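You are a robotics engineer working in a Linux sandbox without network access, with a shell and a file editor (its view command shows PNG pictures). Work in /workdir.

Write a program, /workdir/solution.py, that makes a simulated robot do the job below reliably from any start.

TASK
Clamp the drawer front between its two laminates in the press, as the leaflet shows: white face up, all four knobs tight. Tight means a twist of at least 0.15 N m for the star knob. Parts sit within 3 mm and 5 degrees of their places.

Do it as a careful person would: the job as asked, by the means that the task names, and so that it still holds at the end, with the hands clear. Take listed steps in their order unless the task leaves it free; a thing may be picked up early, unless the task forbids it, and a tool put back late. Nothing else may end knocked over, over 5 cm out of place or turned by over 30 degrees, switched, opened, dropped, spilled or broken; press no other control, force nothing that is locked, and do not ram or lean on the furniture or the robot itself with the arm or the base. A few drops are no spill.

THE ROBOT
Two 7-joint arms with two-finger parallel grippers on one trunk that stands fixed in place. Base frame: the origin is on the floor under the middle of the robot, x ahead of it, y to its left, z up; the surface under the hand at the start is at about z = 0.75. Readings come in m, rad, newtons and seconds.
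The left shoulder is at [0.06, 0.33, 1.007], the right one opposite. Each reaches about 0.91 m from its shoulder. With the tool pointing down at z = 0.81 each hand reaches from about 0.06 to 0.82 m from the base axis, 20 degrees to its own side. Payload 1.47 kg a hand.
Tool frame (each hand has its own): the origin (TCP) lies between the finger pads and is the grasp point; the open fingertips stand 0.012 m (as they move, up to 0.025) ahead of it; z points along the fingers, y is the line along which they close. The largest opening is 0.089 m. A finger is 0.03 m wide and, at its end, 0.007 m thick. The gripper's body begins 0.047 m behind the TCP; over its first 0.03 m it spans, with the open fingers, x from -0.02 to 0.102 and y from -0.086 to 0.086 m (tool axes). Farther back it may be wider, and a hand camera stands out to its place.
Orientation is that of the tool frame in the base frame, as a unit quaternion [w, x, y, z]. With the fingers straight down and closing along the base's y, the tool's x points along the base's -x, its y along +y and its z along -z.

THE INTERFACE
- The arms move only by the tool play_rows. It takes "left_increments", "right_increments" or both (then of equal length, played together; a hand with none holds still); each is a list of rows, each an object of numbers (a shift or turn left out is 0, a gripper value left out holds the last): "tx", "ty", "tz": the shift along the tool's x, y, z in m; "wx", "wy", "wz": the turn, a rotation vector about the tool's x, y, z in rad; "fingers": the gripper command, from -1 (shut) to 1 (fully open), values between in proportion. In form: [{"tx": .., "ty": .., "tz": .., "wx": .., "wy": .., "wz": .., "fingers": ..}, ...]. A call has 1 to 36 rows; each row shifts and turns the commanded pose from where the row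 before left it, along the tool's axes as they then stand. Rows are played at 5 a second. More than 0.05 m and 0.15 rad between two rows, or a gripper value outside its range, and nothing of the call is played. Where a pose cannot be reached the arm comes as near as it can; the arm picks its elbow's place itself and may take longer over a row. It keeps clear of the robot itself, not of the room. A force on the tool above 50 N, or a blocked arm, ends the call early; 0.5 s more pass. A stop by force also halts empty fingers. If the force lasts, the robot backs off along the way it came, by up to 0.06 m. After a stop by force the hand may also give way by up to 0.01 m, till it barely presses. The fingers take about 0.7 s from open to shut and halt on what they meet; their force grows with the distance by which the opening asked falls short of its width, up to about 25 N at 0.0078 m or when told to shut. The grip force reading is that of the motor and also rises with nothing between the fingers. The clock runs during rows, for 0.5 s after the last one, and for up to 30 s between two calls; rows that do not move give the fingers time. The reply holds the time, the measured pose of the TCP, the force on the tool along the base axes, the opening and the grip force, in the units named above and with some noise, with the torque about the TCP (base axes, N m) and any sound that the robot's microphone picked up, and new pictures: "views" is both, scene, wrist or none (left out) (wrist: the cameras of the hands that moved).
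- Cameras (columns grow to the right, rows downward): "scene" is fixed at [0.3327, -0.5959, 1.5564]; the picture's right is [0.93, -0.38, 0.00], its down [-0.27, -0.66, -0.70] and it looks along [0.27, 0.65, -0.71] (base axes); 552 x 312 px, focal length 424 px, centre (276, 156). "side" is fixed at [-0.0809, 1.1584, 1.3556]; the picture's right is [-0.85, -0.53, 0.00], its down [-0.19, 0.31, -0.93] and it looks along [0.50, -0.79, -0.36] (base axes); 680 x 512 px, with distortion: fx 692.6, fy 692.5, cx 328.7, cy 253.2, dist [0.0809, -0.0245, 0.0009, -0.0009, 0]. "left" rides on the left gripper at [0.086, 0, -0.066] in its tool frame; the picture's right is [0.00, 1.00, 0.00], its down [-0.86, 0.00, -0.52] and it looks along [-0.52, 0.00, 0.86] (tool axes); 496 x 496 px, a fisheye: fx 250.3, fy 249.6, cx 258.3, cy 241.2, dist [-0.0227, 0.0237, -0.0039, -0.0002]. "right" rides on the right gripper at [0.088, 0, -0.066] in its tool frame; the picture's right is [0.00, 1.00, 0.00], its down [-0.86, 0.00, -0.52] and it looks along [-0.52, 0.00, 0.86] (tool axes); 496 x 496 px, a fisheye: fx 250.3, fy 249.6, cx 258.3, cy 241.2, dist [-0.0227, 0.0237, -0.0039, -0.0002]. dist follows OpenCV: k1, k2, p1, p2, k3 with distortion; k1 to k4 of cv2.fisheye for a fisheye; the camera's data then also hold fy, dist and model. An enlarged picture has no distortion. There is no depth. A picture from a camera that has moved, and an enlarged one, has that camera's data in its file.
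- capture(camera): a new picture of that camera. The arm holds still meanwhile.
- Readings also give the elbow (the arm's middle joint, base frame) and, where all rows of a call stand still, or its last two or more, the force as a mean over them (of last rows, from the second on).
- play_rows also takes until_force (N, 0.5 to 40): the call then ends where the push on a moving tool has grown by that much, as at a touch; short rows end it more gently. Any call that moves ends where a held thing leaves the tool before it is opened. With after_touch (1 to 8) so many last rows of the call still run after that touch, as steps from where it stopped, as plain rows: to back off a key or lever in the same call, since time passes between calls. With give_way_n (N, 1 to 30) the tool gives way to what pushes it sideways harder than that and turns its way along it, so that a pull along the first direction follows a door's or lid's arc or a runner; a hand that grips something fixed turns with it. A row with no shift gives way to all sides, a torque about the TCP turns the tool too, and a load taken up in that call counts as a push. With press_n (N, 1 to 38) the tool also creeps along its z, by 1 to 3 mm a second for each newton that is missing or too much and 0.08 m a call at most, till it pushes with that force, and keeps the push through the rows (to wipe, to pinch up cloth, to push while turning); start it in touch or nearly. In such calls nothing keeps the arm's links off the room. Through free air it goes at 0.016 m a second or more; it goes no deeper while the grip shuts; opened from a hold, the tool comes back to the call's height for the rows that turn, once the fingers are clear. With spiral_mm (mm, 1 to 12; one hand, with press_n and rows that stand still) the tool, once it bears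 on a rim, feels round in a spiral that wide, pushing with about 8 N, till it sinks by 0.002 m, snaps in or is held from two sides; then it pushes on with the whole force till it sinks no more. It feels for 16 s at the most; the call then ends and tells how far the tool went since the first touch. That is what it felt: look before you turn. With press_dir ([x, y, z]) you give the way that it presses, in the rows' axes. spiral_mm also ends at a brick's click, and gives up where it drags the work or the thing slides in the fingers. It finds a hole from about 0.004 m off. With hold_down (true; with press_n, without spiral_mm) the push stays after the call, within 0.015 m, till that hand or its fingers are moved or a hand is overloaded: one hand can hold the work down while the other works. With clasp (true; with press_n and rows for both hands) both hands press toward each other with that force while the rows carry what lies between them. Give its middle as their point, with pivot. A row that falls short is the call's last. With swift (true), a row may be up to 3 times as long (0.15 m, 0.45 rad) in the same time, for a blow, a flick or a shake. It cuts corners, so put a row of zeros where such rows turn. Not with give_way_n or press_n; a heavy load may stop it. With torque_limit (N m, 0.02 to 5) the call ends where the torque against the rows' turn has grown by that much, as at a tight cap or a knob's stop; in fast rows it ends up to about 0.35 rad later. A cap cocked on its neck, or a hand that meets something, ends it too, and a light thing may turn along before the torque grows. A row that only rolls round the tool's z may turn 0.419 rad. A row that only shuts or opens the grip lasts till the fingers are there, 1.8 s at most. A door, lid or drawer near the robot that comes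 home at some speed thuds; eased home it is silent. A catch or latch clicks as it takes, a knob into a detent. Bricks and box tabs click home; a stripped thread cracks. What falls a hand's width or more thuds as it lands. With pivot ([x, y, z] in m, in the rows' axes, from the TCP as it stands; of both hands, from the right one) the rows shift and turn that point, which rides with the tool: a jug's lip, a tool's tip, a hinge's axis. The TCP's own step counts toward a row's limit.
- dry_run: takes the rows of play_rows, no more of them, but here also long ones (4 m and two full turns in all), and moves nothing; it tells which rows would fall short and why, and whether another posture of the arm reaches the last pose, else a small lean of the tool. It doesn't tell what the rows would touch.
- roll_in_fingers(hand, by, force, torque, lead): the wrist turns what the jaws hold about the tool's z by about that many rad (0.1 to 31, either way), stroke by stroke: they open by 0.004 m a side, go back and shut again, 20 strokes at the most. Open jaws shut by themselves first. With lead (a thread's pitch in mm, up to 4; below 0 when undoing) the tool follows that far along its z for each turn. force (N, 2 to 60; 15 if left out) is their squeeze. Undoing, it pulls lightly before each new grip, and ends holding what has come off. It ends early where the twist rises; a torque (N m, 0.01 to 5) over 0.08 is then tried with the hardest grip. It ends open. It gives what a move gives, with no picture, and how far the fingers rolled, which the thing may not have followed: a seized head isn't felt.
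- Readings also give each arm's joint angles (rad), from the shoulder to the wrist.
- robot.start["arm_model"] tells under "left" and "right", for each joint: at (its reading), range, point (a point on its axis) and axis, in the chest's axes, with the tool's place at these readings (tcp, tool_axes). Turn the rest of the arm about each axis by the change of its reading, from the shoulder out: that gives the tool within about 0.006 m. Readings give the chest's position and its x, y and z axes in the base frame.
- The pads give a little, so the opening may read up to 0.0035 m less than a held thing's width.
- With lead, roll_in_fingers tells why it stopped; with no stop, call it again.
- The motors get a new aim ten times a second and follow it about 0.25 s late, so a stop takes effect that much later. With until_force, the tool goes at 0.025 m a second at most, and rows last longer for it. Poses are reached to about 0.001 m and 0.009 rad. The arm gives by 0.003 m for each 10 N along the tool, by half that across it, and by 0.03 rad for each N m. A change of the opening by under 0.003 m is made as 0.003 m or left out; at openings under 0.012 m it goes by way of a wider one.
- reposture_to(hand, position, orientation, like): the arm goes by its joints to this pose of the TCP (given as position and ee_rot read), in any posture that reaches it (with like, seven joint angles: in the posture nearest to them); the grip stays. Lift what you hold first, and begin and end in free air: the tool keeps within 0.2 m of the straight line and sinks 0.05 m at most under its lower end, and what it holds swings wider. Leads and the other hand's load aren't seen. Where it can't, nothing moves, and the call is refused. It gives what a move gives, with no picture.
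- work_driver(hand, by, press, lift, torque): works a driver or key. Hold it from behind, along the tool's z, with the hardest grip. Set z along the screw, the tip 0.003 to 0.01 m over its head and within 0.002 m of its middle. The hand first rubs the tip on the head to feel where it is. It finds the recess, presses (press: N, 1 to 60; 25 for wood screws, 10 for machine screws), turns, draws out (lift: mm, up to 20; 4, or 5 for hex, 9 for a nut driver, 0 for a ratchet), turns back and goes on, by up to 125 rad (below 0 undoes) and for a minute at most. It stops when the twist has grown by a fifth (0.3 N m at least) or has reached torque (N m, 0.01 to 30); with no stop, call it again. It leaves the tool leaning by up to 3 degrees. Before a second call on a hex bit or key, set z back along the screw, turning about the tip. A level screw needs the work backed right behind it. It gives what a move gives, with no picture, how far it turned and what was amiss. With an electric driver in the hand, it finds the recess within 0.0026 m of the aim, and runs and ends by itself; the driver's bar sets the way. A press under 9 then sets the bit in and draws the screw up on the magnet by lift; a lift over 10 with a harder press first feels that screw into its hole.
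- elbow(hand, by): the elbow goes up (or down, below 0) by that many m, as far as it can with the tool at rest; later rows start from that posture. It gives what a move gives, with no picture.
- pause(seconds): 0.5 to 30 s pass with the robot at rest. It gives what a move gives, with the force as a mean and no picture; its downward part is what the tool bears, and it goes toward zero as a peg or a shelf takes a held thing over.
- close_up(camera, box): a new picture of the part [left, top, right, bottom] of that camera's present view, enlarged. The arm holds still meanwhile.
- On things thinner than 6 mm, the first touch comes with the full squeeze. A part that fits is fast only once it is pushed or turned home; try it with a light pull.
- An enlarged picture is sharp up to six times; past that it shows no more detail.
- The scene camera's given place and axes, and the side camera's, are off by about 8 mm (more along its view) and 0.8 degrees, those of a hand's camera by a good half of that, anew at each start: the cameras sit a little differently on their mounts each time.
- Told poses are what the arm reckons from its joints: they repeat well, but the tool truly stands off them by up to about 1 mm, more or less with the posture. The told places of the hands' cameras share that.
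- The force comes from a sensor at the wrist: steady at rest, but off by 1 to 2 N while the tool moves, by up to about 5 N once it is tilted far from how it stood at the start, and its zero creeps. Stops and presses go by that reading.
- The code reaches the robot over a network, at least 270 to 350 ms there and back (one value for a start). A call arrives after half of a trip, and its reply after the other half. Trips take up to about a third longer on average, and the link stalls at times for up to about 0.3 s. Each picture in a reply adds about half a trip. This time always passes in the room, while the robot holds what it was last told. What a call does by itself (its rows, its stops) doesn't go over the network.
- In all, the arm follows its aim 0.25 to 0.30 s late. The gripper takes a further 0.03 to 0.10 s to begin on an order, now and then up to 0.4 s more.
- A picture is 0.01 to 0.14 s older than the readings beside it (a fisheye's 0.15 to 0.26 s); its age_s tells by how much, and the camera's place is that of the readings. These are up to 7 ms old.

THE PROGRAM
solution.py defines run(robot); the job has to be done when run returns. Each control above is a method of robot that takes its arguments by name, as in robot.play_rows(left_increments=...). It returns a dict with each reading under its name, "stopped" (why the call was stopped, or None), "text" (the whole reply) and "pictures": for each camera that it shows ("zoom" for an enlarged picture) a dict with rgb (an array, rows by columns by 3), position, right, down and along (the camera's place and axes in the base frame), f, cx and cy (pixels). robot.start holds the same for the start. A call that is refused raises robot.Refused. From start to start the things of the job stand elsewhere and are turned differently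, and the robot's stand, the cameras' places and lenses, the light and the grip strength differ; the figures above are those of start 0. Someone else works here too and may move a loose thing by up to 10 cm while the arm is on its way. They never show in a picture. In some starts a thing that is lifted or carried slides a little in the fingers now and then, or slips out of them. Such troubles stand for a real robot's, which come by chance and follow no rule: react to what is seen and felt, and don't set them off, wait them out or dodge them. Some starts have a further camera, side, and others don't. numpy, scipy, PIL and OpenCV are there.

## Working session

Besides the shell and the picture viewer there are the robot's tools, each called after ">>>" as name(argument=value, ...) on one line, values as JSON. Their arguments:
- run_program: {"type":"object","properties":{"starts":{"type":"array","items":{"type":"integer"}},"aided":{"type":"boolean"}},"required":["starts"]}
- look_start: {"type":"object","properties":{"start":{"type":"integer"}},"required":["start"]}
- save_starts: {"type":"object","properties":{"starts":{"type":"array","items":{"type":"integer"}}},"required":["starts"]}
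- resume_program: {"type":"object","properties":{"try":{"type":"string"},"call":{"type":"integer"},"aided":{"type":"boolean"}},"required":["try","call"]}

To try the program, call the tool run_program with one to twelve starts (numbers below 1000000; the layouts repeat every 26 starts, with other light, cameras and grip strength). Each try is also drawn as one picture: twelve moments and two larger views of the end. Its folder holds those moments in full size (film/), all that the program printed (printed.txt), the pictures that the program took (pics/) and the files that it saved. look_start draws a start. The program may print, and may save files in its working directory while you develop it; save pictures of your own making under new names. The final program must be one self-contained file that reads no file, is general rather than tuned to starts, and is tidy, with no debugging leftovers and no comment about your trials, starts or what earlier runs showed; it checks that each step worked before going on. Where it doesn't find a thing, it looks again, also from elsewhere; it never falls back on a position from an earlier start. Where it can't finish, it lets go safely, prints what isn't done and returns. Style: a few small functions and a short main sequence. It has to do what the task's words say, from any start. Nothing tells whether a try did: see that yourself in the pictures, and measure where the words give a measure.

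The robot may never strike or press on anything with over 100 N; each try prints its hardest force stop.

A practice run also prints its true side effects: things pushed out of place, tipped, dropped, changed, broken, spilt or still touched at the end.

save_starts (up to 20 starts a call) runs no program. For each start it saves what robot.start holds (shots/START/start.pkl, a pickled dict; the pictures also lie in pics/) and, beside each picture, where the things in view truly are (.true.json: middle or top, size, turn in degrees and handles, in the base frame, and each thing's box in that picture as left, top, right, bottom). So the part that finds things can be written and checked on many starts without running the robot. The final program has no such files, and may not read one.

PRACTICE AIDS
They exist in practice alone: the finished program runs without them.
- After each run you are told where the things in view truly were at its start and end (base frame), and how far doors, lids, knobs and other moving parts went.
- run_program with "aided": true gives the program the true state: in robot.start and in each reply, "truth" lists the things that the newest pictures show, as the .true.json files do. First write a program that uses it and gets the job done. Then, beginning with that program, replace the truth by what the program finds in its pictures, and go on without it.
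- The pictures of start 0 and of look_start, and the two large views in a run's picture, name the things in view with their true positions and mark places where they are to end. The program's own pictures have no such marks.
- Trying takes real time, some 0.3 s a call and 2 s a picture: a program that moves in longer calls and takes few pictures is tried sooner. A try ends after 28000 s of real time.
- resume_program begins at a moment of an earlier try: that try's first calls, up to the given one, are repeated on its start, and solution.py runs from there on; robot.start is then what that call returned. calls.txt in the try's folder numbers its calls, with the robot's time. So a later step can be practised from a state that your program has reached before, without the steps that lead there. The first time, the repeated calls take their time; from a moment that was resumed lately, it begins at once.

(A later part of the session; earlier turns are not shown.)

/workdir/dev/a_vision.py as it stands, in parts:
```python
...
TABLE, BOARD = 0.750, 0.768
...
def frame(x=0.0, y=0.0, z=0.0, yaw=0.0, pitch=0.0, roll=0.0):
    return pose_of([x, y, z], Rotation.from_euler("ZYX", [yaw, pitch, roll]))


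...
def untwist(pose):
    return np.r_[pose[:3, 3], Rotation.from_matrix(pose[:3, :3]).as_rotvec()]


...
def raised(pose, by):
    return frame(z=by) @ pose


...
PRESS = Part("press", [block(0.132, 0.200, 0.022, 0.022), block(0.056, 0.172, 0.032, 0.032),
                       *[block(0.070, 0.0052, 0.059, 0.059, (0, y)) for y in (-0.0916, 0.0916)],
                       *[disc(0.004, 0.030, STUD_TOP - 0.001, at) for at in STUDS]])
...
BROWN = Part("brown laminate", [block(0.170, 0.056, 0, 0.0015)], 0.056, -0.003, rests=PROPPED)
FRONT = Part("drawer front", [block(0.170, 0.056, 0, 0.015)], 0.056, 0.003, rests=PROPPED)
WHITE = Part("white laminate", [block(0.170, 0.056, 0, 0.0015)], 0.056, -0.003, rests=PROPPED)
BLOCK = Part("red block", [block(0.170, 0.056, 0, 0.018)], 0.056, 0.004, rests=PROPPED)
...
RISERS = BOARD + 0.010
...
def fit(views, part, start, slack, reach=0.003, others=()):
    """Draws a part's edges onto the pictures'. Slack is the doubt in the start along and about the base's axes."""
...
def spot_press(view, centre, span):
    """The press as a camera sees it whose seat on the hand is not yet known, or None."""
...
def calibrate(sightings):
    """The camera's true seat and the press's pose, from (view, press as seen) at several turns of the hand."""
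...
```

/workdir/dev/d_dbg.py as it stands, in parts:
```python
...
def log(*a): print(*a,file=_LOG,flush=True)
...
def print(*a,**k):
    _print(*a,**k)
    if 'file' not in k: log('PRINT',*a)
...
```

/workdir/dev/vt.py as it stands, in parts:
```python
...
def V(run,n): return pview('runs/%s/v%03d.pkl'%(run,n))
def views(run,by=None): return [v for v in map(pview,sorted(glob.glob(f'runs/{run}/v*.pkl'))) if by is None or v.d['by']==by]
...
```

```bash
cd /workdir && sed -n '14,140p' runs/033_start103/log.txt | grep -v settle | cut -c1-230
```

```text
   unfold right (np.float64(0.11348270629065996), np.float64(-0.0009394784375778009)) [0.04, 0.105, 0.077, 1.733, -0.005, 1.306, 0.009]
KNOWN bar (0.6043 -0.1171 0.7680 y0.1 p0.0 r0.0) 0.88
KNOWN bar (0.7586 -0.2221 0.7680 y108.2 p0.0 r0.0) 0.87
KNOWN brown laminate (0.6039 0.2744 0.7780 y0.3 p0.0 r0.0) 0.77
KNOWN drawer front (0.6039 0.3610 0.7780 y0.2 p0.0 r0.0) 0.87
KNOWN knob (0.7244 0.0803 0.7680 y30.1 p0.0 r0.0) 0.71
KNOWN knob (0.7242 0.2205 0.7680 y30.1 p0.0 r0.0) 0.66
KNOWN knob (0.7242 0.0110 0.7680 y30.0 p0.0 r0.0) 0.64
KNOWN knob (0.7242 0.1502 0.7680 y30.3 p0.0 r0.0) 0.58
KNOWN red block (0.6043 -0.0444 0.7780 y0.2 p0.0 r0.0) 0.84
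KNOWN spacer (0.6143 -0.2227 0.7680 y-0.0 p0.0 r0.0) 0.94
KNOWN spacer (0.7199 -0.1253 0.7680 y-0.1 p0.0 r0.0) 0.93
KNOWN spacer (0.6929 -0.1754 0.7680 y0.1 p0.0 r0.0) 0.80
KNOWN spacer (0.4246 -0.1619 0.7500 y0.2 p0.0 r0.0) 0.57
KNOWN white laminate (0.6037 0.4473 0.7780 y0.1 p0.0 r0.0) 0.87
PLAN t198 brown laminate [0.    0.    0.032] left (0.6039 0.2744 0.7780 y0.3 p0.0 r0.0) tool (0.6039 0.2744 0.7968 y0.3 p0.0 r180.0) direct True True [0.    0.    0.018]
   unfold left (np.float64(-0.10198623194578711), np.float64(0.1077240102750312)) [0.044, 0.106, 0.056, 1.733, -0.003, 1.304, 0.11]
   det look_again v30 brown laminate []
PRINT Trying again: the brown laminate isn't where it was seen.
   search hunt t215 v31 brown laminate [0.604 0.274 0.779] ['0.75(0.6037 0.2755 0.7780 y-0.0 p0.0 r0.0)']
   unfold left (np.float64(-0.15101372566088964), np.float64(-0.949016292146946)) [0.091, 0.106, 0.066, 1.731, -0.009, 1.304, -0.941]
   fit verified v32 brown laminate 0.89 [ 1.1 -0.1  2.7 -0.3  0.1  0.1] (0.6049 0.2754 0.7807 y0.1 p0.1 r-0.3) 
PLAN t231 brown laminate [0.    0.    0.032] left (0.6049 0.2754 0.7807 y0.1 p0.0 r0.0) tool (0.6119 0.2754 0.7995 y0.1 p0.0 r180.0) direct True True [-0.007  0.     0.018]
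   det look_again v35 brown laminate ['0.75(0.6056 0.2746 0.7807 y-0.1 ']
   lower pick left -0.9 xy [ 0.  -0.7] [-0.2, 0.1, -0.2] 0.0688 
PRINT Trying again: the fingers didn't get the brown laminate.
   search hunt t252 v36 brown laminate [0.613 0.274 0.799] ['0.76(0.6039 0.2812 0.7780 y0.5 p0.0 r0.0)']
   unfold left (np.float64(-0.14067719639562876), np.float64(-0.9489822440050357)) [0.01, 0.106, 0.138, 1.733, -0.016, 1.3, -0.937]
   fit verified v37 brown laminate 0.89 [ 1.3 -0.5  3.  -0.3  0.1  0. ] (0.6052 0.2807 0.7810 y0.5 p0.1 r-0.3) 
PLAN t268 brown laminate [0.    0.    0.032] left (0.6052 0.2807 0.7810 y0.5 p0.0 r0.0) tool (0.6052 0.2807 0.7955 y0.5 p0.0 r180.0) direct True False [-0.     0.     0.014]
   det look_again v40 brown laminate ['0.71(0.6059 0.2799 0.7810 y0.4 p']
   lower pick left 0.3 xy [ 0.3 -0.2] [-0.1, 0.0, 0.0] 0.0688 
   in_hand v41 brown laminate 0.84 [-0.1 -0.7 -1.1  0.4  0.6 -0. ] 
   fit sight_press v42 press without its bed 0.68 [-0.6 -0.2  0.   0.   0.   0.1] (0.5942 0.1150 0.7680 y0.1 p0.0 r0.0) 
   lower seat_by_feel left 7.6 xy [ 0.2 -0.8] [0.0, 0.1, 0.2] 0.056 stopped in row 12 (left hand): the force on the tool changed
   fit confirm v43 brown laminate 0.79 [ 0.7 -0.   1.7  0.1  0.6 -0.1] (0.5948 0.1145 0.8017 y-90.1 p0.6 r0.1) 
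FITTED 1 brown laminate t299
PLAN t299 drawer front [0.     0.     0.0335] left (0.6039 0.3610 0.7780 y0.2 p0.0 r0.0) tool (0.6039 0.3610 0.8028 y0.2 p0.0 r180.0) direct True True [0.    0.    0.017]
   det look_again v44 drawer front []
PRINT Trying again: the drawer front isn't where it was seen.
   search hunt t310 v45 drawer front [0.604 0.361 0.786] ['0.90(0.6040 0.3612 0.7780 y0.1 p0.0 r0.0)']
   unfold left (np.float64(0.006054720581479055), np.float64(-0.9488708263668011)) [-0.171, 0.106, 0.175, 1.733, -0.021, 1.304, -0.93]
   fit verified v46 drawer front 0.86 [ 1.   0.1  2.2  0.1  0.2 -0. ] (0.6050 0.3614 0.7802 y0.1 p0.2 r0.1) 
PLAN t325 drawer front [0.     0.     0.0335] left (0.6050 0.3614 0.7802 y0.1 p0.0 r0.0) tool (0.5980 0.3614 0.8049 y0.1 p0.0 r180.0) direct True True [0.007 0.    0.017]
   det look_again v49 drawer front ['0.84(0.6050 0.3609 0.7802 y0.1 p']
   lower pick left 0.3 xy [0.1 0.3] [0.0, -0.1, 0.1] 0.0688 
   in_hand v50 drawer front 0.84 [ 0.3 -0.4 -1.   0.3  0.6 -0.3] 
   fit sight_press v51 press without its bed 0.00 [0. 0. 0. 0. 0. 0.] (0.5948 0.1152 0.7680 y0.0 p0.0 r0.0) 
   lower seat_by_feel left 3.4 xy [0.1 0.1] [-0.9, -0.6, 0.5] 0.056 stopped in row 11 (left hand): the force on the tool changed
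   fit confirm v52 drawer front 0.90 [-0.5  0.5  0.9  0.1  0.5 -0. ] (0.5953 0.1157 0.8024 y-90.0 p0.5 r0.1) 
FITTED 2 drawer front t354
PLAN t354 white laminate [0.     0.     0.0485] left (0.6037 0.4473 0.7780 y0.1 p0.0 r0.0) tool (0.6037 0.4473 0.7968 y0.1 p0.0 r180.0) direct True True [0.    0.    0.018]
   det look_again v53 white laminate []
PRINT Trying again: the white laminate isn't where it was seen.
   search hunt t364 v54 white laminate [0.604 0.447 0.779] ['0.90(0.6039 0.4473 0.7780 y0.1 p0.0 r0.0)']
   unfold left (np.float64(0.16200389627995707), np.float64(-0.949893902218216)) [-0.117, 0.103, -0.049, 1.737, 0.009, 1.299, -0.956]
   fit verified v55 white laminate 0.93 [ 0.9 -0.1  2.8  0.1  0.1 -0. ] (0.6049 0.4471 0.7808 y0.0 p0.1 r0.1) 
PLAN t380 white laminate [0.     0.     0.0485] left (0.6049 0.4471 0.7808 y0.0 p0.0 r0.0) tool (0.6119 0.4471 0.7996 y0.0 p0.0 r180.0) direct True True [-0.007  0.     0.018]
   det look_again v58 white laminate ['0.89(0.6051 0.4469 0.7808 y0.0 p']
   lower pick left -1.0 xy [-0.4 -0. ] [0.1, 0.1, -0.2] 0.0688 
PRINT Trying again: the fingers didn't get the white laminate.
   search hunt t402 v59 white laminate [0.612 0.448 0.799] ['0.90(0.6053 0.4552 0.7780 y0.6 p0.0 r0.0)']
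   unfold left (np.float64(0.1755607852693301), np.float64(-0.9501609834407669)) [-0.016, 0.105, -0.169, 1.737, 0.019, 1.299, -0.969]
   fit verified v60 white laminate 0.93 [ 1.   0.2  3.2  0.   0.2 -0. ] (0.6063 0.4554 0.7812 y0.5 p0.2 r0.0) 
PLAN t418 white laminate [0.     0.     0.0485] left (0.6063 0.4554 0.7812 y0.5 p0.0 r0.0) tool (0.6063 0.4554 0.8000 y0.5 p0.0 r180.0) direct True True [0.    0.    0.018]
   det look_again v63 white laminate ['0.89(0.6066 0.4549 0.7812 y0.6 p']
   lower pick left 0.3 xy [-0.7  0.8] [0.1, 0.0, -0.2] 0.0688 
PRINT Trying again: the fingers didn't get the white laminate.
   search hunt t443 v64 white laminate [0.607 0.456 0.802] ['0.90(0.6055 0.4559 0.7780 y0.6 p0.0 r0.0)']
   unfold left (np.float64(0.17686194974397398), np.float64(-0.9501887545170602)) [0.009, 0.108, -0.195, 1.73, 0.019, 1.306, -0.965]
   fit verified v65 white laminate 0.92 [ 1.4 -0.   3.   0.1  0.1 -0. ] (0.6069 0.4559 0.7810 y0.5 p0.1 r0.1) 
PLAN t459 white laminate [0.     0.     0.0485] left (0.6069 0.4559 0.7810 y0.5 p0.0 r0.0) tool (0.6139 0.4560 0.7998 y0.5 p0.0 r180.0) direct True True [-0.007  0.     0.018]
   det look_again v68 white laminate ['0.89(0.6072 0.4558 0.7810 y0.5 p']
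   lower pick left 0.4 xy [0.2 0.4] [0.2, -0.2, -0.1] 0.0688 
PRINT Trying again: the fingers didn't get the white laminate.
   search hunt t483 v69 white laminate [0.615 0.456 0.802] ['0.89(0.6061 0.4566 0.7780 y0.6 p0.0 r0.0)']
   unfold left (np.float64(0.17785949986830085), np.float64(-0.9502495871002474)) [0.112, 0.115, -0.305, 1.726, 0.031, 1.311, -0.976]
   fit verified v70 white laminate 0.92 [ 1.   0.   3.   0.1  0.2 -0. ] (0.6071 0.4566 0.7810 y0.6 p0.2 r0.1) 
PLAN t499 white laminate [0.     0.     0.0485] left (0.6071 0.4566 0.7810 y0.6 p0.0 r0.0) tool (0.6001 0.4566 0.7998 y0.6 p0.0 r180.0) direct True True [0.007 0.    0.018]
   det look_again v73 white laminate ['0.89(0.6073 0.4561 0.7810 y0.6 p']
   lower pick left -0.2 xy [0.4 0.4] [0.2, 0.0, -0.2] 0.0688 
PRINT Trying again: the fingers didn't get the white laminate.
   search hunt t521 v74 white laminate [0.601 0.456 0.799] ['0.88(0.6057 0.4603 0.7780 y0.5 p0.0 r0.0)']
   unfold left (np.float64(0.18442287834066504), np.float64(-0.9502901581558731)) [0.017, 0.112, -0.216, 1.728, 0.026, 1.306, -0.972]
   fit verified v75 white laminate 0.91 [ 1.5  0.1  2.9  0.2  0.3 -0.1] (0.6072 0.4604 0.7809 y0.4 p0.3 r0.2) 
PLAN t536 white laminate [0.     0.     0.0485] left (0.6072 0.4604 0.7809 y0.4 p0.0 r0.0) tool (0.6072 0.4604 0.7997 y0.4 p0.0 r180.0) direct True True [0.    0.    0.018]
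   det look_again v78 white laminate ['0.68(0.6072 0.4600 0.7809 y0.5 p']
   lower pick left 0.6 xy [ 0.2 -0.3] [0.2, 0.1, 0.1] 0.0688 
PRINT Trying again: the fingers didn't get the white laminate.
   search hunt t560 v79 white laminate [0.608 0.46  0.802] ['0.88(0.6063 0.4612 0.7780 y0.4 p0.0 r0.0)']
   unfold left (np.float64(0.18582880956281872), np.float64(-0.9503596005741537)) [0.122, 0.113, -0.328, 1.731, 0.035, 1.304, -0.976]
   fit verified v80 white laminate 0.91 [ 1.2 -0.1  2.9  0.1  0.2 -0.1] (0.6075 0.4611 0.7809 y0.4 p0.2 r0.1) 
PLAN t576 white laminate [0.     0.     0.0485] left (0.6075 0.4611 0.7809 y0.4 p0.0 r0.0) tool (0.6145 0.4611 0.7997 y0.4 p0.0 r180.0) direct True True [-0.007  0.     0.018]
   det look_again v83 white laminate ['0.69(0.6078 0.4609 0.7809 y0.5 p']
   lower pick left 0.3 xy [ 0.4 -0.3] [0.2, 0.6, -0.4] 0.0688 
PRINT Trying again: the fingers didn't get the white laminate.
   search hunt t601 v84 white laminate [0.615 0.46  0.8  ] []
   unfold left (np.float64(0.23034763576383782), np.float64(0.0)) [-0.066, 0.108, -0.176, 1.733, 0.023, 1.304, -0.017]
   unfold left (np.float64(0.2903312918666482), np.float64(1.640016343897189)) [-0.101, 0.108, -0.201, 1.731, 0.023, 1.306, 1.623]
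   search hunt t622 v87 white laminate [0.615 0.46  0.8  ] ['0.72(0.6102 0.5069 0.7656 y1.6 p0.6 r-17.0)']
   fit verified v88 white laminate 0.88 [-0.6 -0.2  0.3  0.6 -0.2 -0. ] (0.6096 0.5068 0.7660 y1.6 p0.4 r-16.3) 
NO PLAN white laminate ['(0.6096 0.5068 0.7660 y1.6 p0.4 r-16.3)']
   lower slide_clear left 5.9 xy [ 0.4 -1.1] [0.7, 0.1, 0.4] 0.0 stopped in row 8 (left hand): the force on the tool changed 
SLIDE True t691 (0.6096 0.5068 0.7660 y1.6 p0.4 r-16.3) (0.6084 0.5065 0.7961 y30.0 p-34.4 r180.0) [0.6122 0.4207 0.792 ]
   search hunt t696 v91 white laminate [0.612 0.421 0.792] []
   unfold left (np.float64(0.1625145180059392), np.float64(0.0)) [0.01, 0.105, -0.182, 1.737, 0.017, 1.299, -0.009]
   unfold left (np.float64(0.22364028776761416), np.float64(1.6388742302383248)) [-0.045, 0.108, -0.19, 1.731, 0.023, 1.304, 1.623]
   search hunt t716 v94 white laminate [0.612 0.421 0.792] ['0.82(0.6100 0.4910 0.7699 y-179.6 p-0.4 r26.8)', '0.36(0.6298 0.5261 0.8069 y-175.9 p-5.8 r43.7)']
   fit verified v95 white laminate 0.90 [-0.7  0.1  0.1 -0.1  0.1  0. ] (0.6107 0.4910 0.7700 y-179.6 p-0.3 r26.7) 
NO PLAN white laminate ['(0.6107 0.4910 0.7700 y-179.6 p-0.3 r26.7)']
   lower slide_clear left 5.8 xy [0.6 0.4] [0.1, 0.0, 0.9] 0.0 stopped in row 8 (left hand): the force on the tool changed 
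SLIDE True t794 (0.6107 0.4910 0.7700 y-179.6 p-0.3 r26.7) (0.6217 0.4917 0.7959 y0.0 p0.0 r180.0) [0.6118 0.3797 0.8269]
   search hunt t798 v98 white laminate [0.612 0.38  0.827] []
   unfold left (np.float64(0.08968660067238791), np.float64(0.0)) [-0.052, 0.105, -0.044, 1.737, 0.009, 1.3, -0.007]
```

```bash
cd /workdir && for d in runs/033_*; do echo $d; grep '^cal' $d/log.txt; done; cat dev/vt.py dev/c2.py
```

```text
runs/033_start100
cal 6 [ 1.237  -2.2078  0.595   5.3727 -2.6427 -1.851 ] (0.5957 0.1648 0.7680 y-0.0 p0.0 r0.0) 0.19
cal 4 [-3.477  -6.2309 10.7377 -1.6479  2.5072  0.7262] (0.5958 0.1638 0.7680 y0.0 p0.0 r0.0) 0.49
runs/033_start101
cal 6 [ 0.1565  2.4012  8.2426  2.2352 -6.9069  5.3216] (0.5944 0.0656 0.7680 y0.2 p0.0 r0.0) 0.17
cal 6 [-3.1688  0.6414 -1.7378  3.5028  0.7457  1.1507] (0.5946 0.0645 0.7680 y-0.1 p0.0 r0.0) 0.26
runs/033_start102
cal 6 [-1.0317 -5.4246 -3.0727  0.2207 -5.0969  0.4666] (0.5952 0.2152 0.7680 y0.0 p0.0 r0.0) 0.48
cal 6 [ 1.0295 -1.7921 -3.8478 -0.6539  0.6158  1.0462] (0.5952 0.2146 0.7680 y-0.0 p0.0 r0.0) 0.17
runs/033_start103
cal 6 [-2.6586 -2.2062 -1.6445 -1.8578 -3.9976  4.2903] (0.5944 0.1152 0.7680 y0.1 p0.0 r0.0) 0.26
cal 6 [-1.9707 -3.2056 10.6379 -3.346  -2.5916  2.7374] (0.5948 0.1152 0.7680 y0.0 p0.0 r0.0) 0.63
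runs/033_start110
cal 6 [-1.8714 -5.0803  5.6006 -0.5256  1.3389  1.0512] (0.5955 0.1142 0.7680 y0.0 p0.0 r0.0) 0.25
cal 6 [-3.138  -6.5157  3.246   1.8749  2.7401  1.0165] (0.5954 0.1147 0.7680 y-0.0 p0.0 r0.0) 0.20
runs/033_start112
cal 6 [ 4.9951  1.907   5.701  -2.2344  1.561   3.5218] (0.5950 0.1157 0.7680 y0.2 p0.0 r0.0) 0.25
cal 6 [ 2.755  -1.4303 -2.6354  1.5624  2.2364 -4.9102] (0.5949 0.1161 0.7680 y-0.0 p0.0 r0.0) 0.17
runs/033_start116
cal 6 [-3.6084  3.3988  6.193  -1.3023 -0.3893 -5.0493] (0.5952 0.2145 0.7680 y0.0 p0.0 r0.0) 0.23
cal 6 [ 0.9604 -1.6354  2.5263  2.9583  1.7172  7.1927] (0.5952 0.2145 0.7680 y-0.1 p0.0 r0.0) 0.24
runs/033_start119
cal 6 [-1.1266  0.2042 -9.0287  2.0114  2.6251  2.4965] (0.5949 0.1154 0.7680 y0.0 p0.0 r0.0) 0.21
cal 6 [-3.9777 -0.1089 -3.8347  2.1875 -2.162  -4.7723] (0.5945 0.1161 0.7680 y0.1 p0.0 r0.0) 0.18
runs/033_start120
cal 6 [-0.3951  0.6302 -0.8356 -3.0863  4.0211  2.8393] (0.5948 0.1148 0.7680 y0.1 p0.0 r0.0) 0.18
cal 6 [ 1.6544  0.3638 -0.8914 -1.238  -5.2095 11.26  ] (0.5944 0.1148 0.7680 y-0.1 p0.0 r0.0) 0.17
runs/033_start121
cal 6 [  4.3124   0.4687  -2.6697  -3.087    8.6043 -11.9378] (0.5952 0.0146 0.7680 y0.1 p0.0 r0.0) 0.17
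cal 6 [ 1.7937 -3.4791  2.8132  3.3527 -1.3287 -2.3155] (0.5955 0.0147 0.7680 y-0.1 p0.0 r0.0) 0.24
runs/033_start123
cal 6 [ 2.872  -0.2834 -4.0559  2.1702 -4.695  -0.818 ] (0.5946 0.1152 0.7680 y0.0 p0.0 r0.0) 0.26
cal 6 [ 2.07   -3.3812  2.6528  3.3714  1.1982  7.153 ] (0.5950 0.1137 0.7680 y-0.0 p0.0 r0.0) 0.21
runs/033_start124
cal 6 [ 5.7439 -1.0396 -0.2294  0.5923 -1.5877 -1.9014] (0.5947 0.1136 0.7680 y-0.0 p0.0 r0.0) 0.22
cal 6 [ 2.3737  0.4531 -5.9017 -2.3202 -1.9859  5.8003] (0.5946 0.1146 0.7680 y-0.2 p0.0 r0.0) 0.16
import sys,pickle,time; sys.path.insert(0,'dev')
from a_vision import *
from mont import mont
np.set_printoptions(precision=4,suppress=True,linewidth=200)
def draw(view,things,scale=1.3,label='',others=()):
    im=cv2.resize((view.image**2).clip(0,255).astype(np.uint8)[...,::-1],None,fx=scale,fy=scale,interpolation=cv2.INTER_CUBIC).copy()
    for t in things:
        P,_=t.part.edges(moved(inv(t.pose),view.eye)); P=moved(t.pose,P); s=view.shows(P,[o for o in others if o is not t])
        for u,k in zip(view.pixels(P),s):
            cv2.circle(im,tuple(np.round(((u+.5)*scale-.5)*4).clip(-9999,9999).astype(int).tolist()),3,(0,0,255) if k else (255,128,0),-1,cv2.LINE_AA,2)
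    if label: cv2.putText(im,label,(3,im.shape[0]-6),0,0.45,(0,255,255),1)
    return im
def ps(T): return '%.4f %.4f %.4f yaw %.1f p %.1f r %.1f'%(*T[:3,3],*Rotation.from_matrix(T[:3,:3]).as_euler('ZYX',degrees=True))
import glob
from truth import truth
def pview(f):
    d=pickle.load(open(f,'rb')); v=View.__new__(View)
    v.told,v.tool,v.opening,v.focal,v.centre=d['told'],d['tool'],d['opening'],d['focal'],d['centre']
    v.camera=v.told@d['mount']; v.eye=v.camera[:3,3]; v.image=np.sqrt(cv2.imdecode(d['rgb'],1).astype(np.float32)); v.blurred={}; v.d=d
    return v
def V(run,n): return pview('runs/%s/v%03d.pkl'%(run,n))
def views(run,by=None): return [v for v in map(pview,sorted(glob.glob(f'runs/{run}/v*.pkl'))) if by is None or v.d['by']==by]
NAMES={'brown backing laminate':BROWN,'plywood drawer front':FRONT,'white face laminate':WHITE,'red pressing block':BLOCK,'clamping bar':BAR,'steel spacer':SPACER,'star knob':KNOB}
from vt import *
import re,os
rows=pickle.load(open('/tmp/col.pkl','rb'))
def col(v,t):
    top = moved(t.pose, t.part.points * [0.7, 0.7, 0] + [0, 0, t.part.height])
    return np.median(v.colours(top[None], 2.0)[0], axis=0) ** 2 + 1
P={p.name:p for p in COLOURS}
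for f in sorted(glob.glob('runs/017_start*/log.txt')+glob.glob('runs/020_start*/log.txt')+glob.glob('runs/014_start*/log.txt')):
    r=f.split('/')[1]; L=open(f).read()
    for n,name,x,y,z,yaw in re.findall(r"det \S+ v(\d+) (.*?) \['\d\.\d\d\((\S+) (\S+) (\S+) y(-?[\d.]+)",L):
        if name in P: rows.append((r,name,col(V(r,int(n)),Thing(P[name],frame(float(x),float(y),float(z),np.radians(float(yaw)))))))
pickle.dump(rows,open('/tmp/col2.pkl','wb'))
N=sorted(P)
for name in N:
    c=np.log([r[2] for r in rows if r[1]==name]); f=np.c_[c[:,0]-c[:,1],c[:,2]-c[:,1],np.exp(c[:,1])/100]
    print(name,len(c),'min',f.min(0).round(2),'med',np.median(f,0).round(2),'max',f.max(0).round(2),np.exp(np.median(c,0)).round())
for label,ref in (('old',{p.name:np.log(c) for p,c in COLOURS.items()}),('med',{n:np.median(np.log([r[2] for r in rows if r[1]==n]),0) for n in N})):
  for w in (0.1,0.15,0.2,0.25,0.3,0.4):
    F=lambda c:np.array([c[0]-c[1],c[2]-c[1],w*c[1]]); out={}
    for r,name,c in rows:
        d={n:norm(F(np.log(c))-F(ref[n])) for n in N}
        m=d['brown laminate']-min(v for k,v in d.items() if k!='brown laminate') if name=='bed' else min(v for k,v in d.items() if k!=name)-d[name]
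        out[name[:5]]=min(out.get(name[:5],9),round(float(m),3))
    print(label,w,out)
```

```bash
cd /workdir && cat > dev/k1.py <<'EOF'
from vt import *
def reseat(v,m): v.camera=v.told@m; v.eye=v.camera[:3,3]
for run in sys.argv[1:]:
    vs=[V(run,n) for n in range(1,22)]
    for side in('right','left'):
        cal=[v for v in vs if v.d['by']=='calibrate_arm' and v.d['side']==side]
        S=[(v,spot_press(v,v.d['press'][:3,3],0.04)) for v in cal]
        print(run,side,' '.join('None' if s is None else '%.1f'%((s[2,3]-BOARD)*1e3) for v,s in S))
        m,p,r=calibrate([s for s in S if s[1] is not None]); print('   0',untwist(m)*1e3,'%.2f'%r)
        for it in range(4):
            S=[];sc=[]
            for v in cal:
                reseat(v,m)
                t=max((fit([v],PRESS,raised(p,z),[0.01,0.01,0.01,0.01,0.01,0.05],0.002) for z in(-0.003,0,0.003)),key=lambda t:t.score); sc.append('%.2f/%.1f'%(t.score,(t.pose[2,3]-BOARD)*1e3))
                S.append((v,t.pose))
            m,p,r=calibrate(S); print('   %d'%(it+1),untwist(m)*1e3,'%.2f'%r,sc)
EOF
OMP_NUM_THREADS=1 python3 dev/k1.py 033_start103 033_start100 033_start102 033_start101
```

```text
033_start103 right 0.0 -0.9 -1.8 -1.3 -1.0 -0.8
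   0 [-2.6586 -2.2062 -1.6445 -1.8578 -3.9976  4.2903] 0.26
   1 [-2.4238 -2.4213 -1.7303 -2.8079 -4.8361  3.9   ] 0.26 ['0.63/0.3', '0.63/-0.4', '0.57/-0.9', '0.65/-0.2', '0.65/-0.4', '0.66/-0.2']
   2 [-2.2854 -2.5267 -1.7825 -3.2961 -5.3615  3.7506] 0.26 ['0.63/0.2', '0.63/-0.4', '0.57/-0.9', '0.65/-0.2', '0.65/-0.4', '0.66/-0.2']
   3 [-2.2304 -2.6095 -1.8115 -3.6621 -5.5639  3.7198] 0.26 ['0.63/0.2', '0.63/-0.4', '0.57/-0.9', '0.65/-0.1', '0.65/-0.4', '0.66/-0.1']
   4 [-2.1803 -2.6576 -1.8198 -3.8507 -5.7635  3.6855] 0.26 ['0.63/0.2', '0.63/-0.4', '0.57/-0.8', '0.65/-0.1', '0.65/-0.4', '0.66/-0.1']
033_start103 left 11.6 11.7 11.7 7.6 11.7 None 10.7
   0 [-1.9707 -3.2056 10.6379 -3.346  -2.5916  2.7374] 0.63
   1 [-2.8583 -3.1468 11.6275  0.0655  1.0045  5.836 ] 0.22 ['0.66/0.7', '0.67/0.7', '0.60/0.5', '0.70/1.6', '0.68/0.7', '0.67/0.7', '0.68/0.7']
   2 [-3.2261 -2.8722 11.7587  1.4318  2.4423  6.5625] 0.19 ['0.67/-0.1', '0.66/-0.2', '0.60/-0.1', '0.69/0.3', '0.68/-0.2', '0.67/-0.1', '0.68/-0.1']
   3 [-3.3713 -2.7354 11.8209  2.0958  2.9812  6.8669] 0.19 ['0.67/-0.1', '0.66/-0.2', '0.60/0.0', '0.69/0.0', '0.68/-0.1', '0.67/-0.0', '0.68/-0.0']
   4 [-3.414  -2.6356 11.8536  2.5608  3.1573  6.9894] 0.20 ['0.67/-0.2', '0.66/-0.2', '0.60/0.1', '0.69/-0.0', '0.68/-0.1', '0.67/-0.0', '0.67/-0.0']
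033_start100 right 2.5 1.1 1.5 0.2 0.9 1.4
   0 [ 1.237  -2.2078  0.595   5.3727 -2.6427 -1.851 ] 0.19
   1 [ 1.4214 -1.6492  0.7649  7.75   -3.1897 -2.2077] 0.17 ['0.64/0.1', '0.61/-0.3', '0.59/-0.2', '0.67/-0.5', '0.64/-0.4', '0.64/-0.2']
   2 [ 1.4803 -1.4463  0.8199  8.6189 -3.3583 -2.3878] 0.18 ['0.64/-0.0', '0.61/-0.2', '0.59/-0.4', '0.67/-0.3', '0.64/-0.3', '0.64/-0.2']
   3 [ 1.4735 -1.3604  0.8572  9.0192 -3.3415 -2.3553] 0.17 ['0.63/-0.0', '0.61/-0.1', '0.59/-0.4', '0.67/-0.3', '0.64/-0.2', '0.64/-0.2']
   4 [ 1.4893 -1.3105  0.8626  9.2172 -3.3738 -2.4509] 0.17 ['0.63/-0.0', '0.61/-0.1', '0.59/-0.5', '0.67/-0.3', '0.64/-0.3', '0.64/-0.2']
033_start100 left None None 11.4 11.9 None None None 12.7 13.6 None
   0 [-3.477  -6.2309 10.7377 -1.6479  2.5072  0.7262] 0.49
   1 [-3.6735 -6.4553 12.1889 -2.8831  3.2823  1.1479] 0.23 ['0.64/0.8', '0.62/1.6', '0.62/1.2', '0.69/1.4', '0.65/1.5', '0.66/1.3', '0.67/1.4', '0.65/1.6', '0.64/1.5', '0.64/1.5']
   2 [-3.3901 -6.6044 12.2635 -3.3292  1.261   1.8916] 0.23 ['0.64/-0.6', '0.62/0.2', '0.61/0.5', '0.69/-0.1', '0.65/0.1', '0.66/-0.1', '0.67/0.0', '0.65/0.2', '0.63/0.0', '0.64/0.1']
   3 [-3.2429 -6.6228 12.2588 -3.3914  0.6846  1.5637] 0.22 ['0.64/-0.7', '0.62/0.1', '0.61/0.3', '0.69/-0.1', '0.66/-0.1', '0.66/-0.2', '0.67/-0.1', '0.65/0.1', '0.64/-0.1', '0.64/0.0']
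   4 [-3.1736 -6.625  12.2596 -3.4016  0.3645  1.4846] 0.23 ['0.64/-0.7', '0.62/0.1', '0.61/0.3', '0.69/-0.1', '0.66/-0.1', '0.66/-0.2', '0.67/-0.2', '0.66/0.1', '0.64/-0.1', '0.64/0.0']
033_start102 right 0.5 -0.7 -1.4 -1.7 -0.8 -4.2
   0 [-1.0317 -5.4246 -3.0727  0.2207 -5.0969  0.4666] 0.48
   1 [-1.6455 -5.2801 -2.47    2.3474 -2.6111  2.6138] 0.26 ['0.62/0.0', '0.63/-0.4', '0.62/-0.3', '0.66/0.0', '0.68/0.1', '0.65/1.3']
   2 [-1.8407 -5.0899 -2.4204  3.1844 -1.8977  2.6833] 0.26 ['0.62/-0.2', '0.65/-0.6', '0.62/-0.8', '0.66/-0.6', '0.67/-0.6', '0.64/0.1']
   3 [-1.8735 -5.0273 -2.4031  3.4504 -1.7659  2.7232] 0.26 ['0.63/-0.1', '0.65/-0.5', '0.62/-0.8', '0.66/-0.6', '0.67/-0.6', '0.64/-0.0']
   4 [-1.8887 -5.0134 -2.4115  3.493  -1.6913  2.6855] 0.26 ['0.63/-0.1', '0.64/-0.5', '0.62/-0.8', '0.66/-0.6', '0.67/-0.6', '0.64/-0.0']
033_start102 left -2.3 -3.2 -3.3 -3.3 -2.7 -2.4
   0 [ 1.0295 -1.7921 -3.8478 -0.6539  0.6158  1.0462] 0.17
   1 [ 0.932  -1.8946 -3.8825 -1.0717  1.0041  1.2086] 0.17 ['0.68/0.2', '0.65/-0.4', '0.61/-0.0', '0.70/-0.2', '0.65/0.1', '0.64/0.1']
   2 [ 0.8881 -1.9324 -3.9028 -1.2443  1.2004  1.2187] 0.17 ['0.68/0.2', '0.65/-0.4', '0.61/0.0', '0.70/-0.2', '0.65/0.1', '0.64/0.1']
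   3 [ 0.8706 -1.9642 -3.9128 -1.3738  1.2617  1.2262] 0.17 ['0.68/0.2', '0.65/-0.4', '0.61/0.0', '0.70/-0.2', '0.65/0.1', '0.64/0.1']
   4 [ 0.8645 -1.9899 -3.9205 -1.4756  1.2949  1.2402] 0.16 ['0.68/0.1', '0.65/-0.4', '0.61/0.0', '0.70/-0.2', '0.65/0.1', '0.64/0.1']
033_start101 right 6.5 6.3 7.8 5.8 6.4 5.9
   0 [ 0.1565  2.4012  8.2426  2.2352 -6.9069  5.3216] 0.17
   1 [ 0.5423  2.6254  8.3453  3.3859 -8.3105  4.2189] 0.15 ['0.64/0.3', '0.66/-0.2', '0.62/0.2', '0.66/-0.9', '0.69/-0.1', '0.68/-0.2']
   2 [ 0.6752  2.7031  8.3829  3.7687 -8.7508  3.7372] 0.15 ['0.64/0.2', '0.66/-0.1', '0.62/0.0', '0.67/-0.7', '0.69/-0.1', '0.68/-0.1']
   3 [ 0.7329  2.7483  8.3932  3.9667 -8.9624  3.5723] 0.15 ['0.64/0.2', '0.66/-0.1', '0.62/-0.1', '0.67/-0.7', '0.69/-0.1', '0.68/-0.1']
   4 [ 0.7621  2.7665  8.4099  4.0616 -9.102   3.5638] 0.15 ['0.64/0.2', '0.66/-0.1', '0.61/-0.1', '0.67/-0.6', '0.70/-0.1', '0.68/-0.1']
033_start101 left -2.0 -1.9 -2.2 -1.5 -2.3 -2.1
   0 [-3.1688  0.6414 -1.7378  3.5028  0.7457  1.1507] 0.26
   1 [-3.2507  1.0935 -1.542   5.5388  1.0856  1.3074] 0.24 ['0.65/-0.2', '0.66/-0.1', '0.58/-0.1', '0.69/0.1', '0.67/-0.4', '0.64/-0.3']
   2 [-3.2238  1.4645 -1.4119  7.0772  0.9395  1.3323] 0.24 ['0.66/-0.2', '0.67/-0.1', '0.58/-0.1', '0.69/-0.1', '0.67/-0.4', '0.64/-0.3']
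   3 [-3.1922  1.6601 -1.3225  7.9583  0.8573  1.227 ] 0.23 ['0.66/-0.1', '0.67/-0.1', '0.58/-0.1', '0.69/-0.1', '0.67/-0.4', '0.64/-0.2']
   4 [-3.1513  1.7961 -1.2655  8.5369  0.6713  1.2351] 0.23 ['0.66/-0.1', '0.67/-0.1', '0.58/-0.1', '0.69/-0.2', '0.67/-0.4', '0.64/-0.2']
```

```bash
cd /workdir && cat > dev/k2.py <<'EOF'
from vt import *
import re
def reseat(v,m): v.camera=v.told@m; v.eye=v.camera[:3,3]
out={}
for run in sys.argv[1:]:
    vs=views(run); L=open('runs/%s/log.txt'%run).read()
    py=round((vs[30].d['press'][1,3]-0.015)/0.05)*0.05+0.015
    for side in('right','left'):
        cal=[v for v in vs if v.d['by']=='calibrate_arm' and v.d['side']==side]
        m=[v.d['mount'] for v in vs if v.d['side']==side][-1]; p=vs[30].d['press']; M=[m]
        for it in range(4):
            S=[]
            for v in cal:
                reseat(v,m)
                S.append((v,max((fit([v],PRESS,raised(p,z),[0.01,0.01,0.01,0.01,0.01,0.05],0.002) for z in(-0.003,0,0.003)),key=lambda t:t.score).pose))
            m,p,r=calibrate(S); M.append(m)
        T=[(BROWN,0.16),(FRONT,0.246),(WHITE,0.332),(BLOCK,-0.16)]
        for v in vs:
            if v.d['side']!=side or v.d['by']!='look_again': continue
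            for part,y in T:
                P=frame(0.605,py+y,RISERS)
                if norm(v.d['points'][:2]-P[:2,3])<0.003 and abs(v.d['points'][2]-RISERS-part.height/2)<0.001:
                    e=[]
                    for k in(0,1,2,4):
                        reseat(v,M[k]); t=fit([v],part,P,[0.01,0.01,0.01,0.001,0.001,0.1],0.003); e.append((t.pose-P)[:3,3]*1e3); out.setdefault(k,[]).append(e[-1])
                    print(run,side,part.name[:5],*[x.round(1) for x in e])
for k,e in out.items(): print(k,'mean',np.mean(e,0).round(2),'sd',np.std(e,0).round(2),'max',np.abs(e).max(0).round(1))
EOF
(OMP_NUM_THREADS=1 python3 dev/k2.py 033_start100 033_start101 033_start102 033_start103 033_start110 033_start112 > /tmp/a.txt & OMP_NUM_THREADS=1 python3 dev/k2.py 033_start116 033_start119 033_start120 033_start121 033_start123 033_start124 > /tmp/b.txt; wait); cat /tmp/a.txt; tail -4 /tmp/b.txt
```

```text
033_start100 left brown [ 1.7 -0.9  1.5] [ 1.  -0.8  0.3] [ 1.1 -0.8  0.3] [ 1.1 -0.9  0.3]
033_start100 left drawe [ 1.6 -1.2  1.2] [ 0.9 -1.1  0. ] [ 0.9 -1.  -0.1] [ 0.9 -1.1 -0.1]
033_start100 left white [ 1.7 -1.   1.6] [ 1.  -0.9  0.4] [ 1.  -0.9  0.3] [ 1.  -1.   0.3]
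033_start100 left red b [ 1.2 -1.   2.6] [ 0.5 -0.3  1.7] [ 0.6 -0.3  1.6] [ 0.6 -0.4  1.6]
033_start101 right red b [-0.3  0.9  0.2] [-0.4  0.7  0.1] [-0.4  0.6  0. ] [-0.5  0.6 -0. ]
033_start101 left brown [ 0.4 -0.6  1. ] [ 0.2 -0.6  0.7] [ 0.  -0.6  0.6] [-0.1 -0.6  0.4]
033_start101 left drawe [ 0.4 -0.5  0.6] [ 0.2 -0.5  0.4] [ 0.  -0.5  0.2] [-0.1 -0.5  0.1]
033_start101 left white [ 0.3 -0.6  1.1] [ 0.1 -0.6  0.9] [-0.  -0.6  0.8] [-0.2 -0.6  0.6]
033_start102 left brown [-0.  -0.3 -0.3] [ 0.  -0.2 -0.2] [ 0.1 -0.2 -0.3] [ 0.1 -0.2 -0.3]
033_start102 left drawe [-0.2 -0.3 -0.9] [-0.1 -0.3 -0.9] [-0.1 -0.3 -0.8] [-0.1 -0.3 -0.8]
033_start102 left white [-0.2 -0.5 -0.3] [-0.1 -0.5 -0.2] [-0.1 -0.5 -0.2] [-0.1 -0.5 -0.2]
033_start102 left red b [-0.2 -0.5 -0.9] [-0.1 -0.4 -0.9] [-0.1 -0.4 -0.8] [-0.1 -0.4 -0.8]
033_start103 left brown [ 0.4 -0.3  2.4] [0.3 0.2 1. ] [0.1 0.3 0.8] [0.  0.4 0.7]
033_start103 left drawe [ 0.3 -0.1  2.1] [0.2 0.2 0.8] [0.  0.4 0.6] [-0.1  0.4  0.5]
033_start103 left white [ 0.4 -0.2  2.5] [0.3 0.2 1.2] [0.1 0.3 1. ] [0.  0.4 0.9]
033_start110 left brown [ 0.5 -0.2  0.6] [ 0.4 -0.1  0.5] [ 0.4 -0.1  0.4] [ 0.4 -0.1  0.3]
033_start110 left drawe [ 0.1 -0.2  0. ] [-0.  -0.1 -0.1] [-0.  -0.  -0.2] [-0.1  0.  -0.2]
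033_start110 left white [ 0.3 -0.3  0.7] [ 0.2 -0.2  0.6] [ 0.2 -0.2  0.5] [ 0.1 -0.2  0.5]
033_start110 left red b [ 0.1 -0.5  0.3] [ 0.1 -0.4  0.2] [ 0.  -0.4  0.1] [-0.  -0.4  0. ]
033_start112 left brown [-0.2  1.3  0.7] [-0.2  1.4  0.6] [-0.3  1.4  0.6] [-0.3  1.3  0.5]
033_start112 left drawe [-0.6  1.1  0.6] [-0.6  1.1  0.5] [-0.7  1.1  0.5] [-0.7  1.1  0.4]
033_start112 left white [-0.6  1.2  1.3] [-0.7  1.2  1.2] [-0.7  1.2  1.2] [-0.8  1.2  1.2]
033_start112 left red b [0.3 1.5 0.1] [0.2 1.5 0. ] [0.2 1.5 0. ] [ 0.2  1.5 -0. ]
0 mean [ 0.32 -0.13  0.82] sd [0.65 0.76 0.98] max [1.7 1.5 2.6]
1 mean [ 0.14 -0.03  0.39] sd [0.44 0.72 0.61] max [1.  1.5 1.7]
2 mean [0.1  0.   0.31] sd [0.45 0.72 0.57] max [1.1 1.5 1.6]
4 mean [ 0.05 -0.    0.25] sd [0.47 0.73 0.55] max [1.1 1.5 1.6]
0 mean [ 0.05 -0.34  0.53] sd [0.63 0.88 0.43] max [1.1 2.3 1.3]
1 mean [ 0.   -0.31  0.48] sd [0.54 0.79 0.38] max [1.  2.2 1.2]
2 mean [-0.02 -0.3   0.46] sd [0.5  0.76 0.38] max [1.  2.1 1.2]
4 mean [-0.04 -0.29  0.44] sd [0.46 0.74 0.38] max [0.9 2.1 1.2]
```

```bash
cd /workdir && grep 'PLAN\|SLIDE\|lower sl\|PRINT' runs/033_start103/log.txt | tail -42 | cut -c1-200
```

```text
PRINT Trying again: the fingers didn't get the white laminate.
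NO PLAN white laminate ['(0.6096 0.5068 0.7660 y1.6 p0.4 r-16.3)']
   lower slide_clear left 5.9 xy [ 0.4 -1.1] [0.7, 0.1, 0.4] 0.0 stopped in row 8 (left hand): the force on the tool changed 
SLIDE True t691 (0.6096 0.5068 0.7660 y1.6 p0.4 r-16.3) (0.6084 0.5065 0.7961 y30.0 p-34.4 r180.0) [0.6122 0.4207 0.792 ]
NO PLAN white laminate ['(0.6107 0.4910 0.7700 y-179.6 p-0.3 r26.7)']
   lower slide_clear left 5.8 xy [0.6 0.4] [0.1, 0.0, 0.9] 0.0 stopped in row 8 (left hand): the force on the tool changed 
SLIDE True t794 (0.6107 0.4910 0.7700 y-179.6 p-0.3 r26.7) (0.6217 0.4917 0.7959 y0.0 p0.0 r180.0) [0.6118 0.3797 0.8269]
NO PLAN white laminate ['(0.6105 0.4943 0.7687 y-179.9 p-0.0 r24.1)']
   lower slide_clear left 7.0 xy [0.2 1. ] [-0.1, 0.0, 0.4] 0.0 stopped in row 8 (left hand): the force on the tool changed 
SLIDE True t897 (0.6105 0.4943 0.7687 y-179.9 p-0.0 r24.1) (0.6105 0.4839 0.7946 y-90.0 p0.0 r180.0) [0.6107 0.4125 0.8062]
NO PLAN white laminate ['(0.6116 0.4945 0.7688 y-180.0 p-0.3 r24.1)']
   lower slide_clear left 6.8 xy [0.3 0.3] [0.2, -0.1, 0.7] 0.0 stopped in row 8 (left hand): the force on the tool changed 
SLIDE True t1000 (0.6116 0.4945 0.7688 y-180.0 p-0.3 r24.1) (0.6116 0.4951 0.7946 y-90.0 p0.0 r180.0) [0.6118 0.4127 0.8063]
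PRINT Trying again: the white laminate isn't fitted yet.
NO PLAN white laminate ['(0.6120 0.4944 0.7687 y-179.9 p-0.0 r24.3)']
   lower slide_clear left 6.0 xy [-0.4  1. ] [-0.2, 0.1, 0.5] 0.0 stopped in row 8 (left hand): the force on the tool changed 
SLIDE True t1102 (0.6120 0.4944 0.7687 y-179.9 p-0.0 r24.3) (0.6120 0.4950 0.7945 y0.0 p0.0 r180.0) [0.6121 0.4126 0.8064]
NO PLAN white laminate ['(0.6128 0.4917 0.7700 y0.1 p0.3 r-25.8)']
   lower slide_clear left 5.8 xy [ 0.7 -0.1] [0.0, -0.3, 0.7] 0.0 stopped in row 8 (left hand): the force on the tool changed 
SLIDE True t1205 (0.6128 0.4917 0.7700 y0.1 p0.3 r-25.8) (0.6018 0.4923 0.7959 y0.0 p0.0 r180.0) [0.6131 0.411  0.8099]
NO PLAN white laminate ['(0.6133 0.4920 0.7696 y-180.0 p-0.2 r26.1)']
   lower slide_clear left 6.2 xy [0.5 0.1] [0.2, -0.2, 0.3] 0.0 stopped in row 8 (left hand): the force on the tool changed 
SLIDE True t1306 (0.6133 0.4920 0.7696 y-180.0 p-0.2 r26.1) (0.6203 0.4927 0.7988 y0.0 p-17.2 r180.0) [0.6134 0.4115 0.8099]
NO PLAN white laminate ['(0.6136 0.4923 0.7698 y-179.9 p-0.2 r26.3)']
   lower slide_clear left 6.0 xy [0.8 0.2] [-0.3, -0.4, 0.4] 0.0 stopped in row 8 (left hand): the force on the tool changed 
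SLIDE True t1411 (0.6136 0.4923 0.7698 y-179.9 p-0.2 r26.3) (0.6081 0.4835 0.7956 y-120.0 p0.0 r180.0) [0.6139 0.412  0.8103]
PRINT Trying again: the white laminate isn't fitted yet.
NO PLAN white laminate ['(0.6145 0.4919 0.7700 y-179.8 p-0.3 r25.9)']
   lower slide_clear left 5.8 xy [0.2 0.1] [0.3, 0.2, 0.6] 0.0 stopped in row 8 (left hand): the force on the tool changed 
SLIDE True t1516 (0.6145 0.4919 0.7700 y-179.8 p-0.3 r25.9) (0.6133 0.4918 0.8001 y30.0 p-34.4 r180.0) [0.615  0.4113 0.81  ]
NO PLAN white laminate ['(0.6146 0.4918 0.7695 y-179.9 p-0.1 r25.8)']
   lower slide_clear left 6.2 xy [0.2 0.4] [-0.1, 0.0, 0.9] 0.0 stopped in row 8 (left hand): the force on the tool changed 
SLIDE True t1616 (0.6146 0.4918 0.7695 y-179.9 p-0.1 r25.8) (0.6208 0.4960 0.7987 y30.0 p-17.2 r180.0) [0.6148 0.4111 0.8093]
NO PLAN white laminate ['(0.6143 0.5011 0.7669 y0.1 p0.1 r-19.5)']
   lower slide_clear left 5.7 xy [0.3 0.6] [0.6, 0.0, 0.3] 0.0 stopped in row 8 (left hand): the force on the tool changed 
SLIDE True t1712 (0.6143 0.5011 0.7669 y0.1 p0.1 r-19.5) (0.6130 0.5008 0.7970 y30.0 p-34.4 r180.0) [0.6144 0.4165 0.7977]
NO PLAN white laminate ['(0.6147 0.4915 0.7698 y-179.9 p-0.1 r26.1)']
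   lower slide_clear left 5.9 xy [ 0.6 -0. ] [-0.4, -0.5, 0.8] 0.0 stopped in row 8 (left hand): the force on the tool changed 
SLIDE True t1816 (0.6147 0.4915 0.7698 y-179.9 p-0.1 r26.1) (0.6147 0.4811 0.7957 y-90.0 p0.0 r180.0) [0.6149 0.411  0.8101]
PRINT Trying again: the white laminate isn't fitted yet.
PRINT Stopped: a step failed time and again. Still to do: fit a white laminate, fit a red block, fit a bar, fit a bar, fit a spacer, fit a spacer, fit a spacer, fit a spacer, fit a knob, fit a knob, f
PRINT real 3348
```

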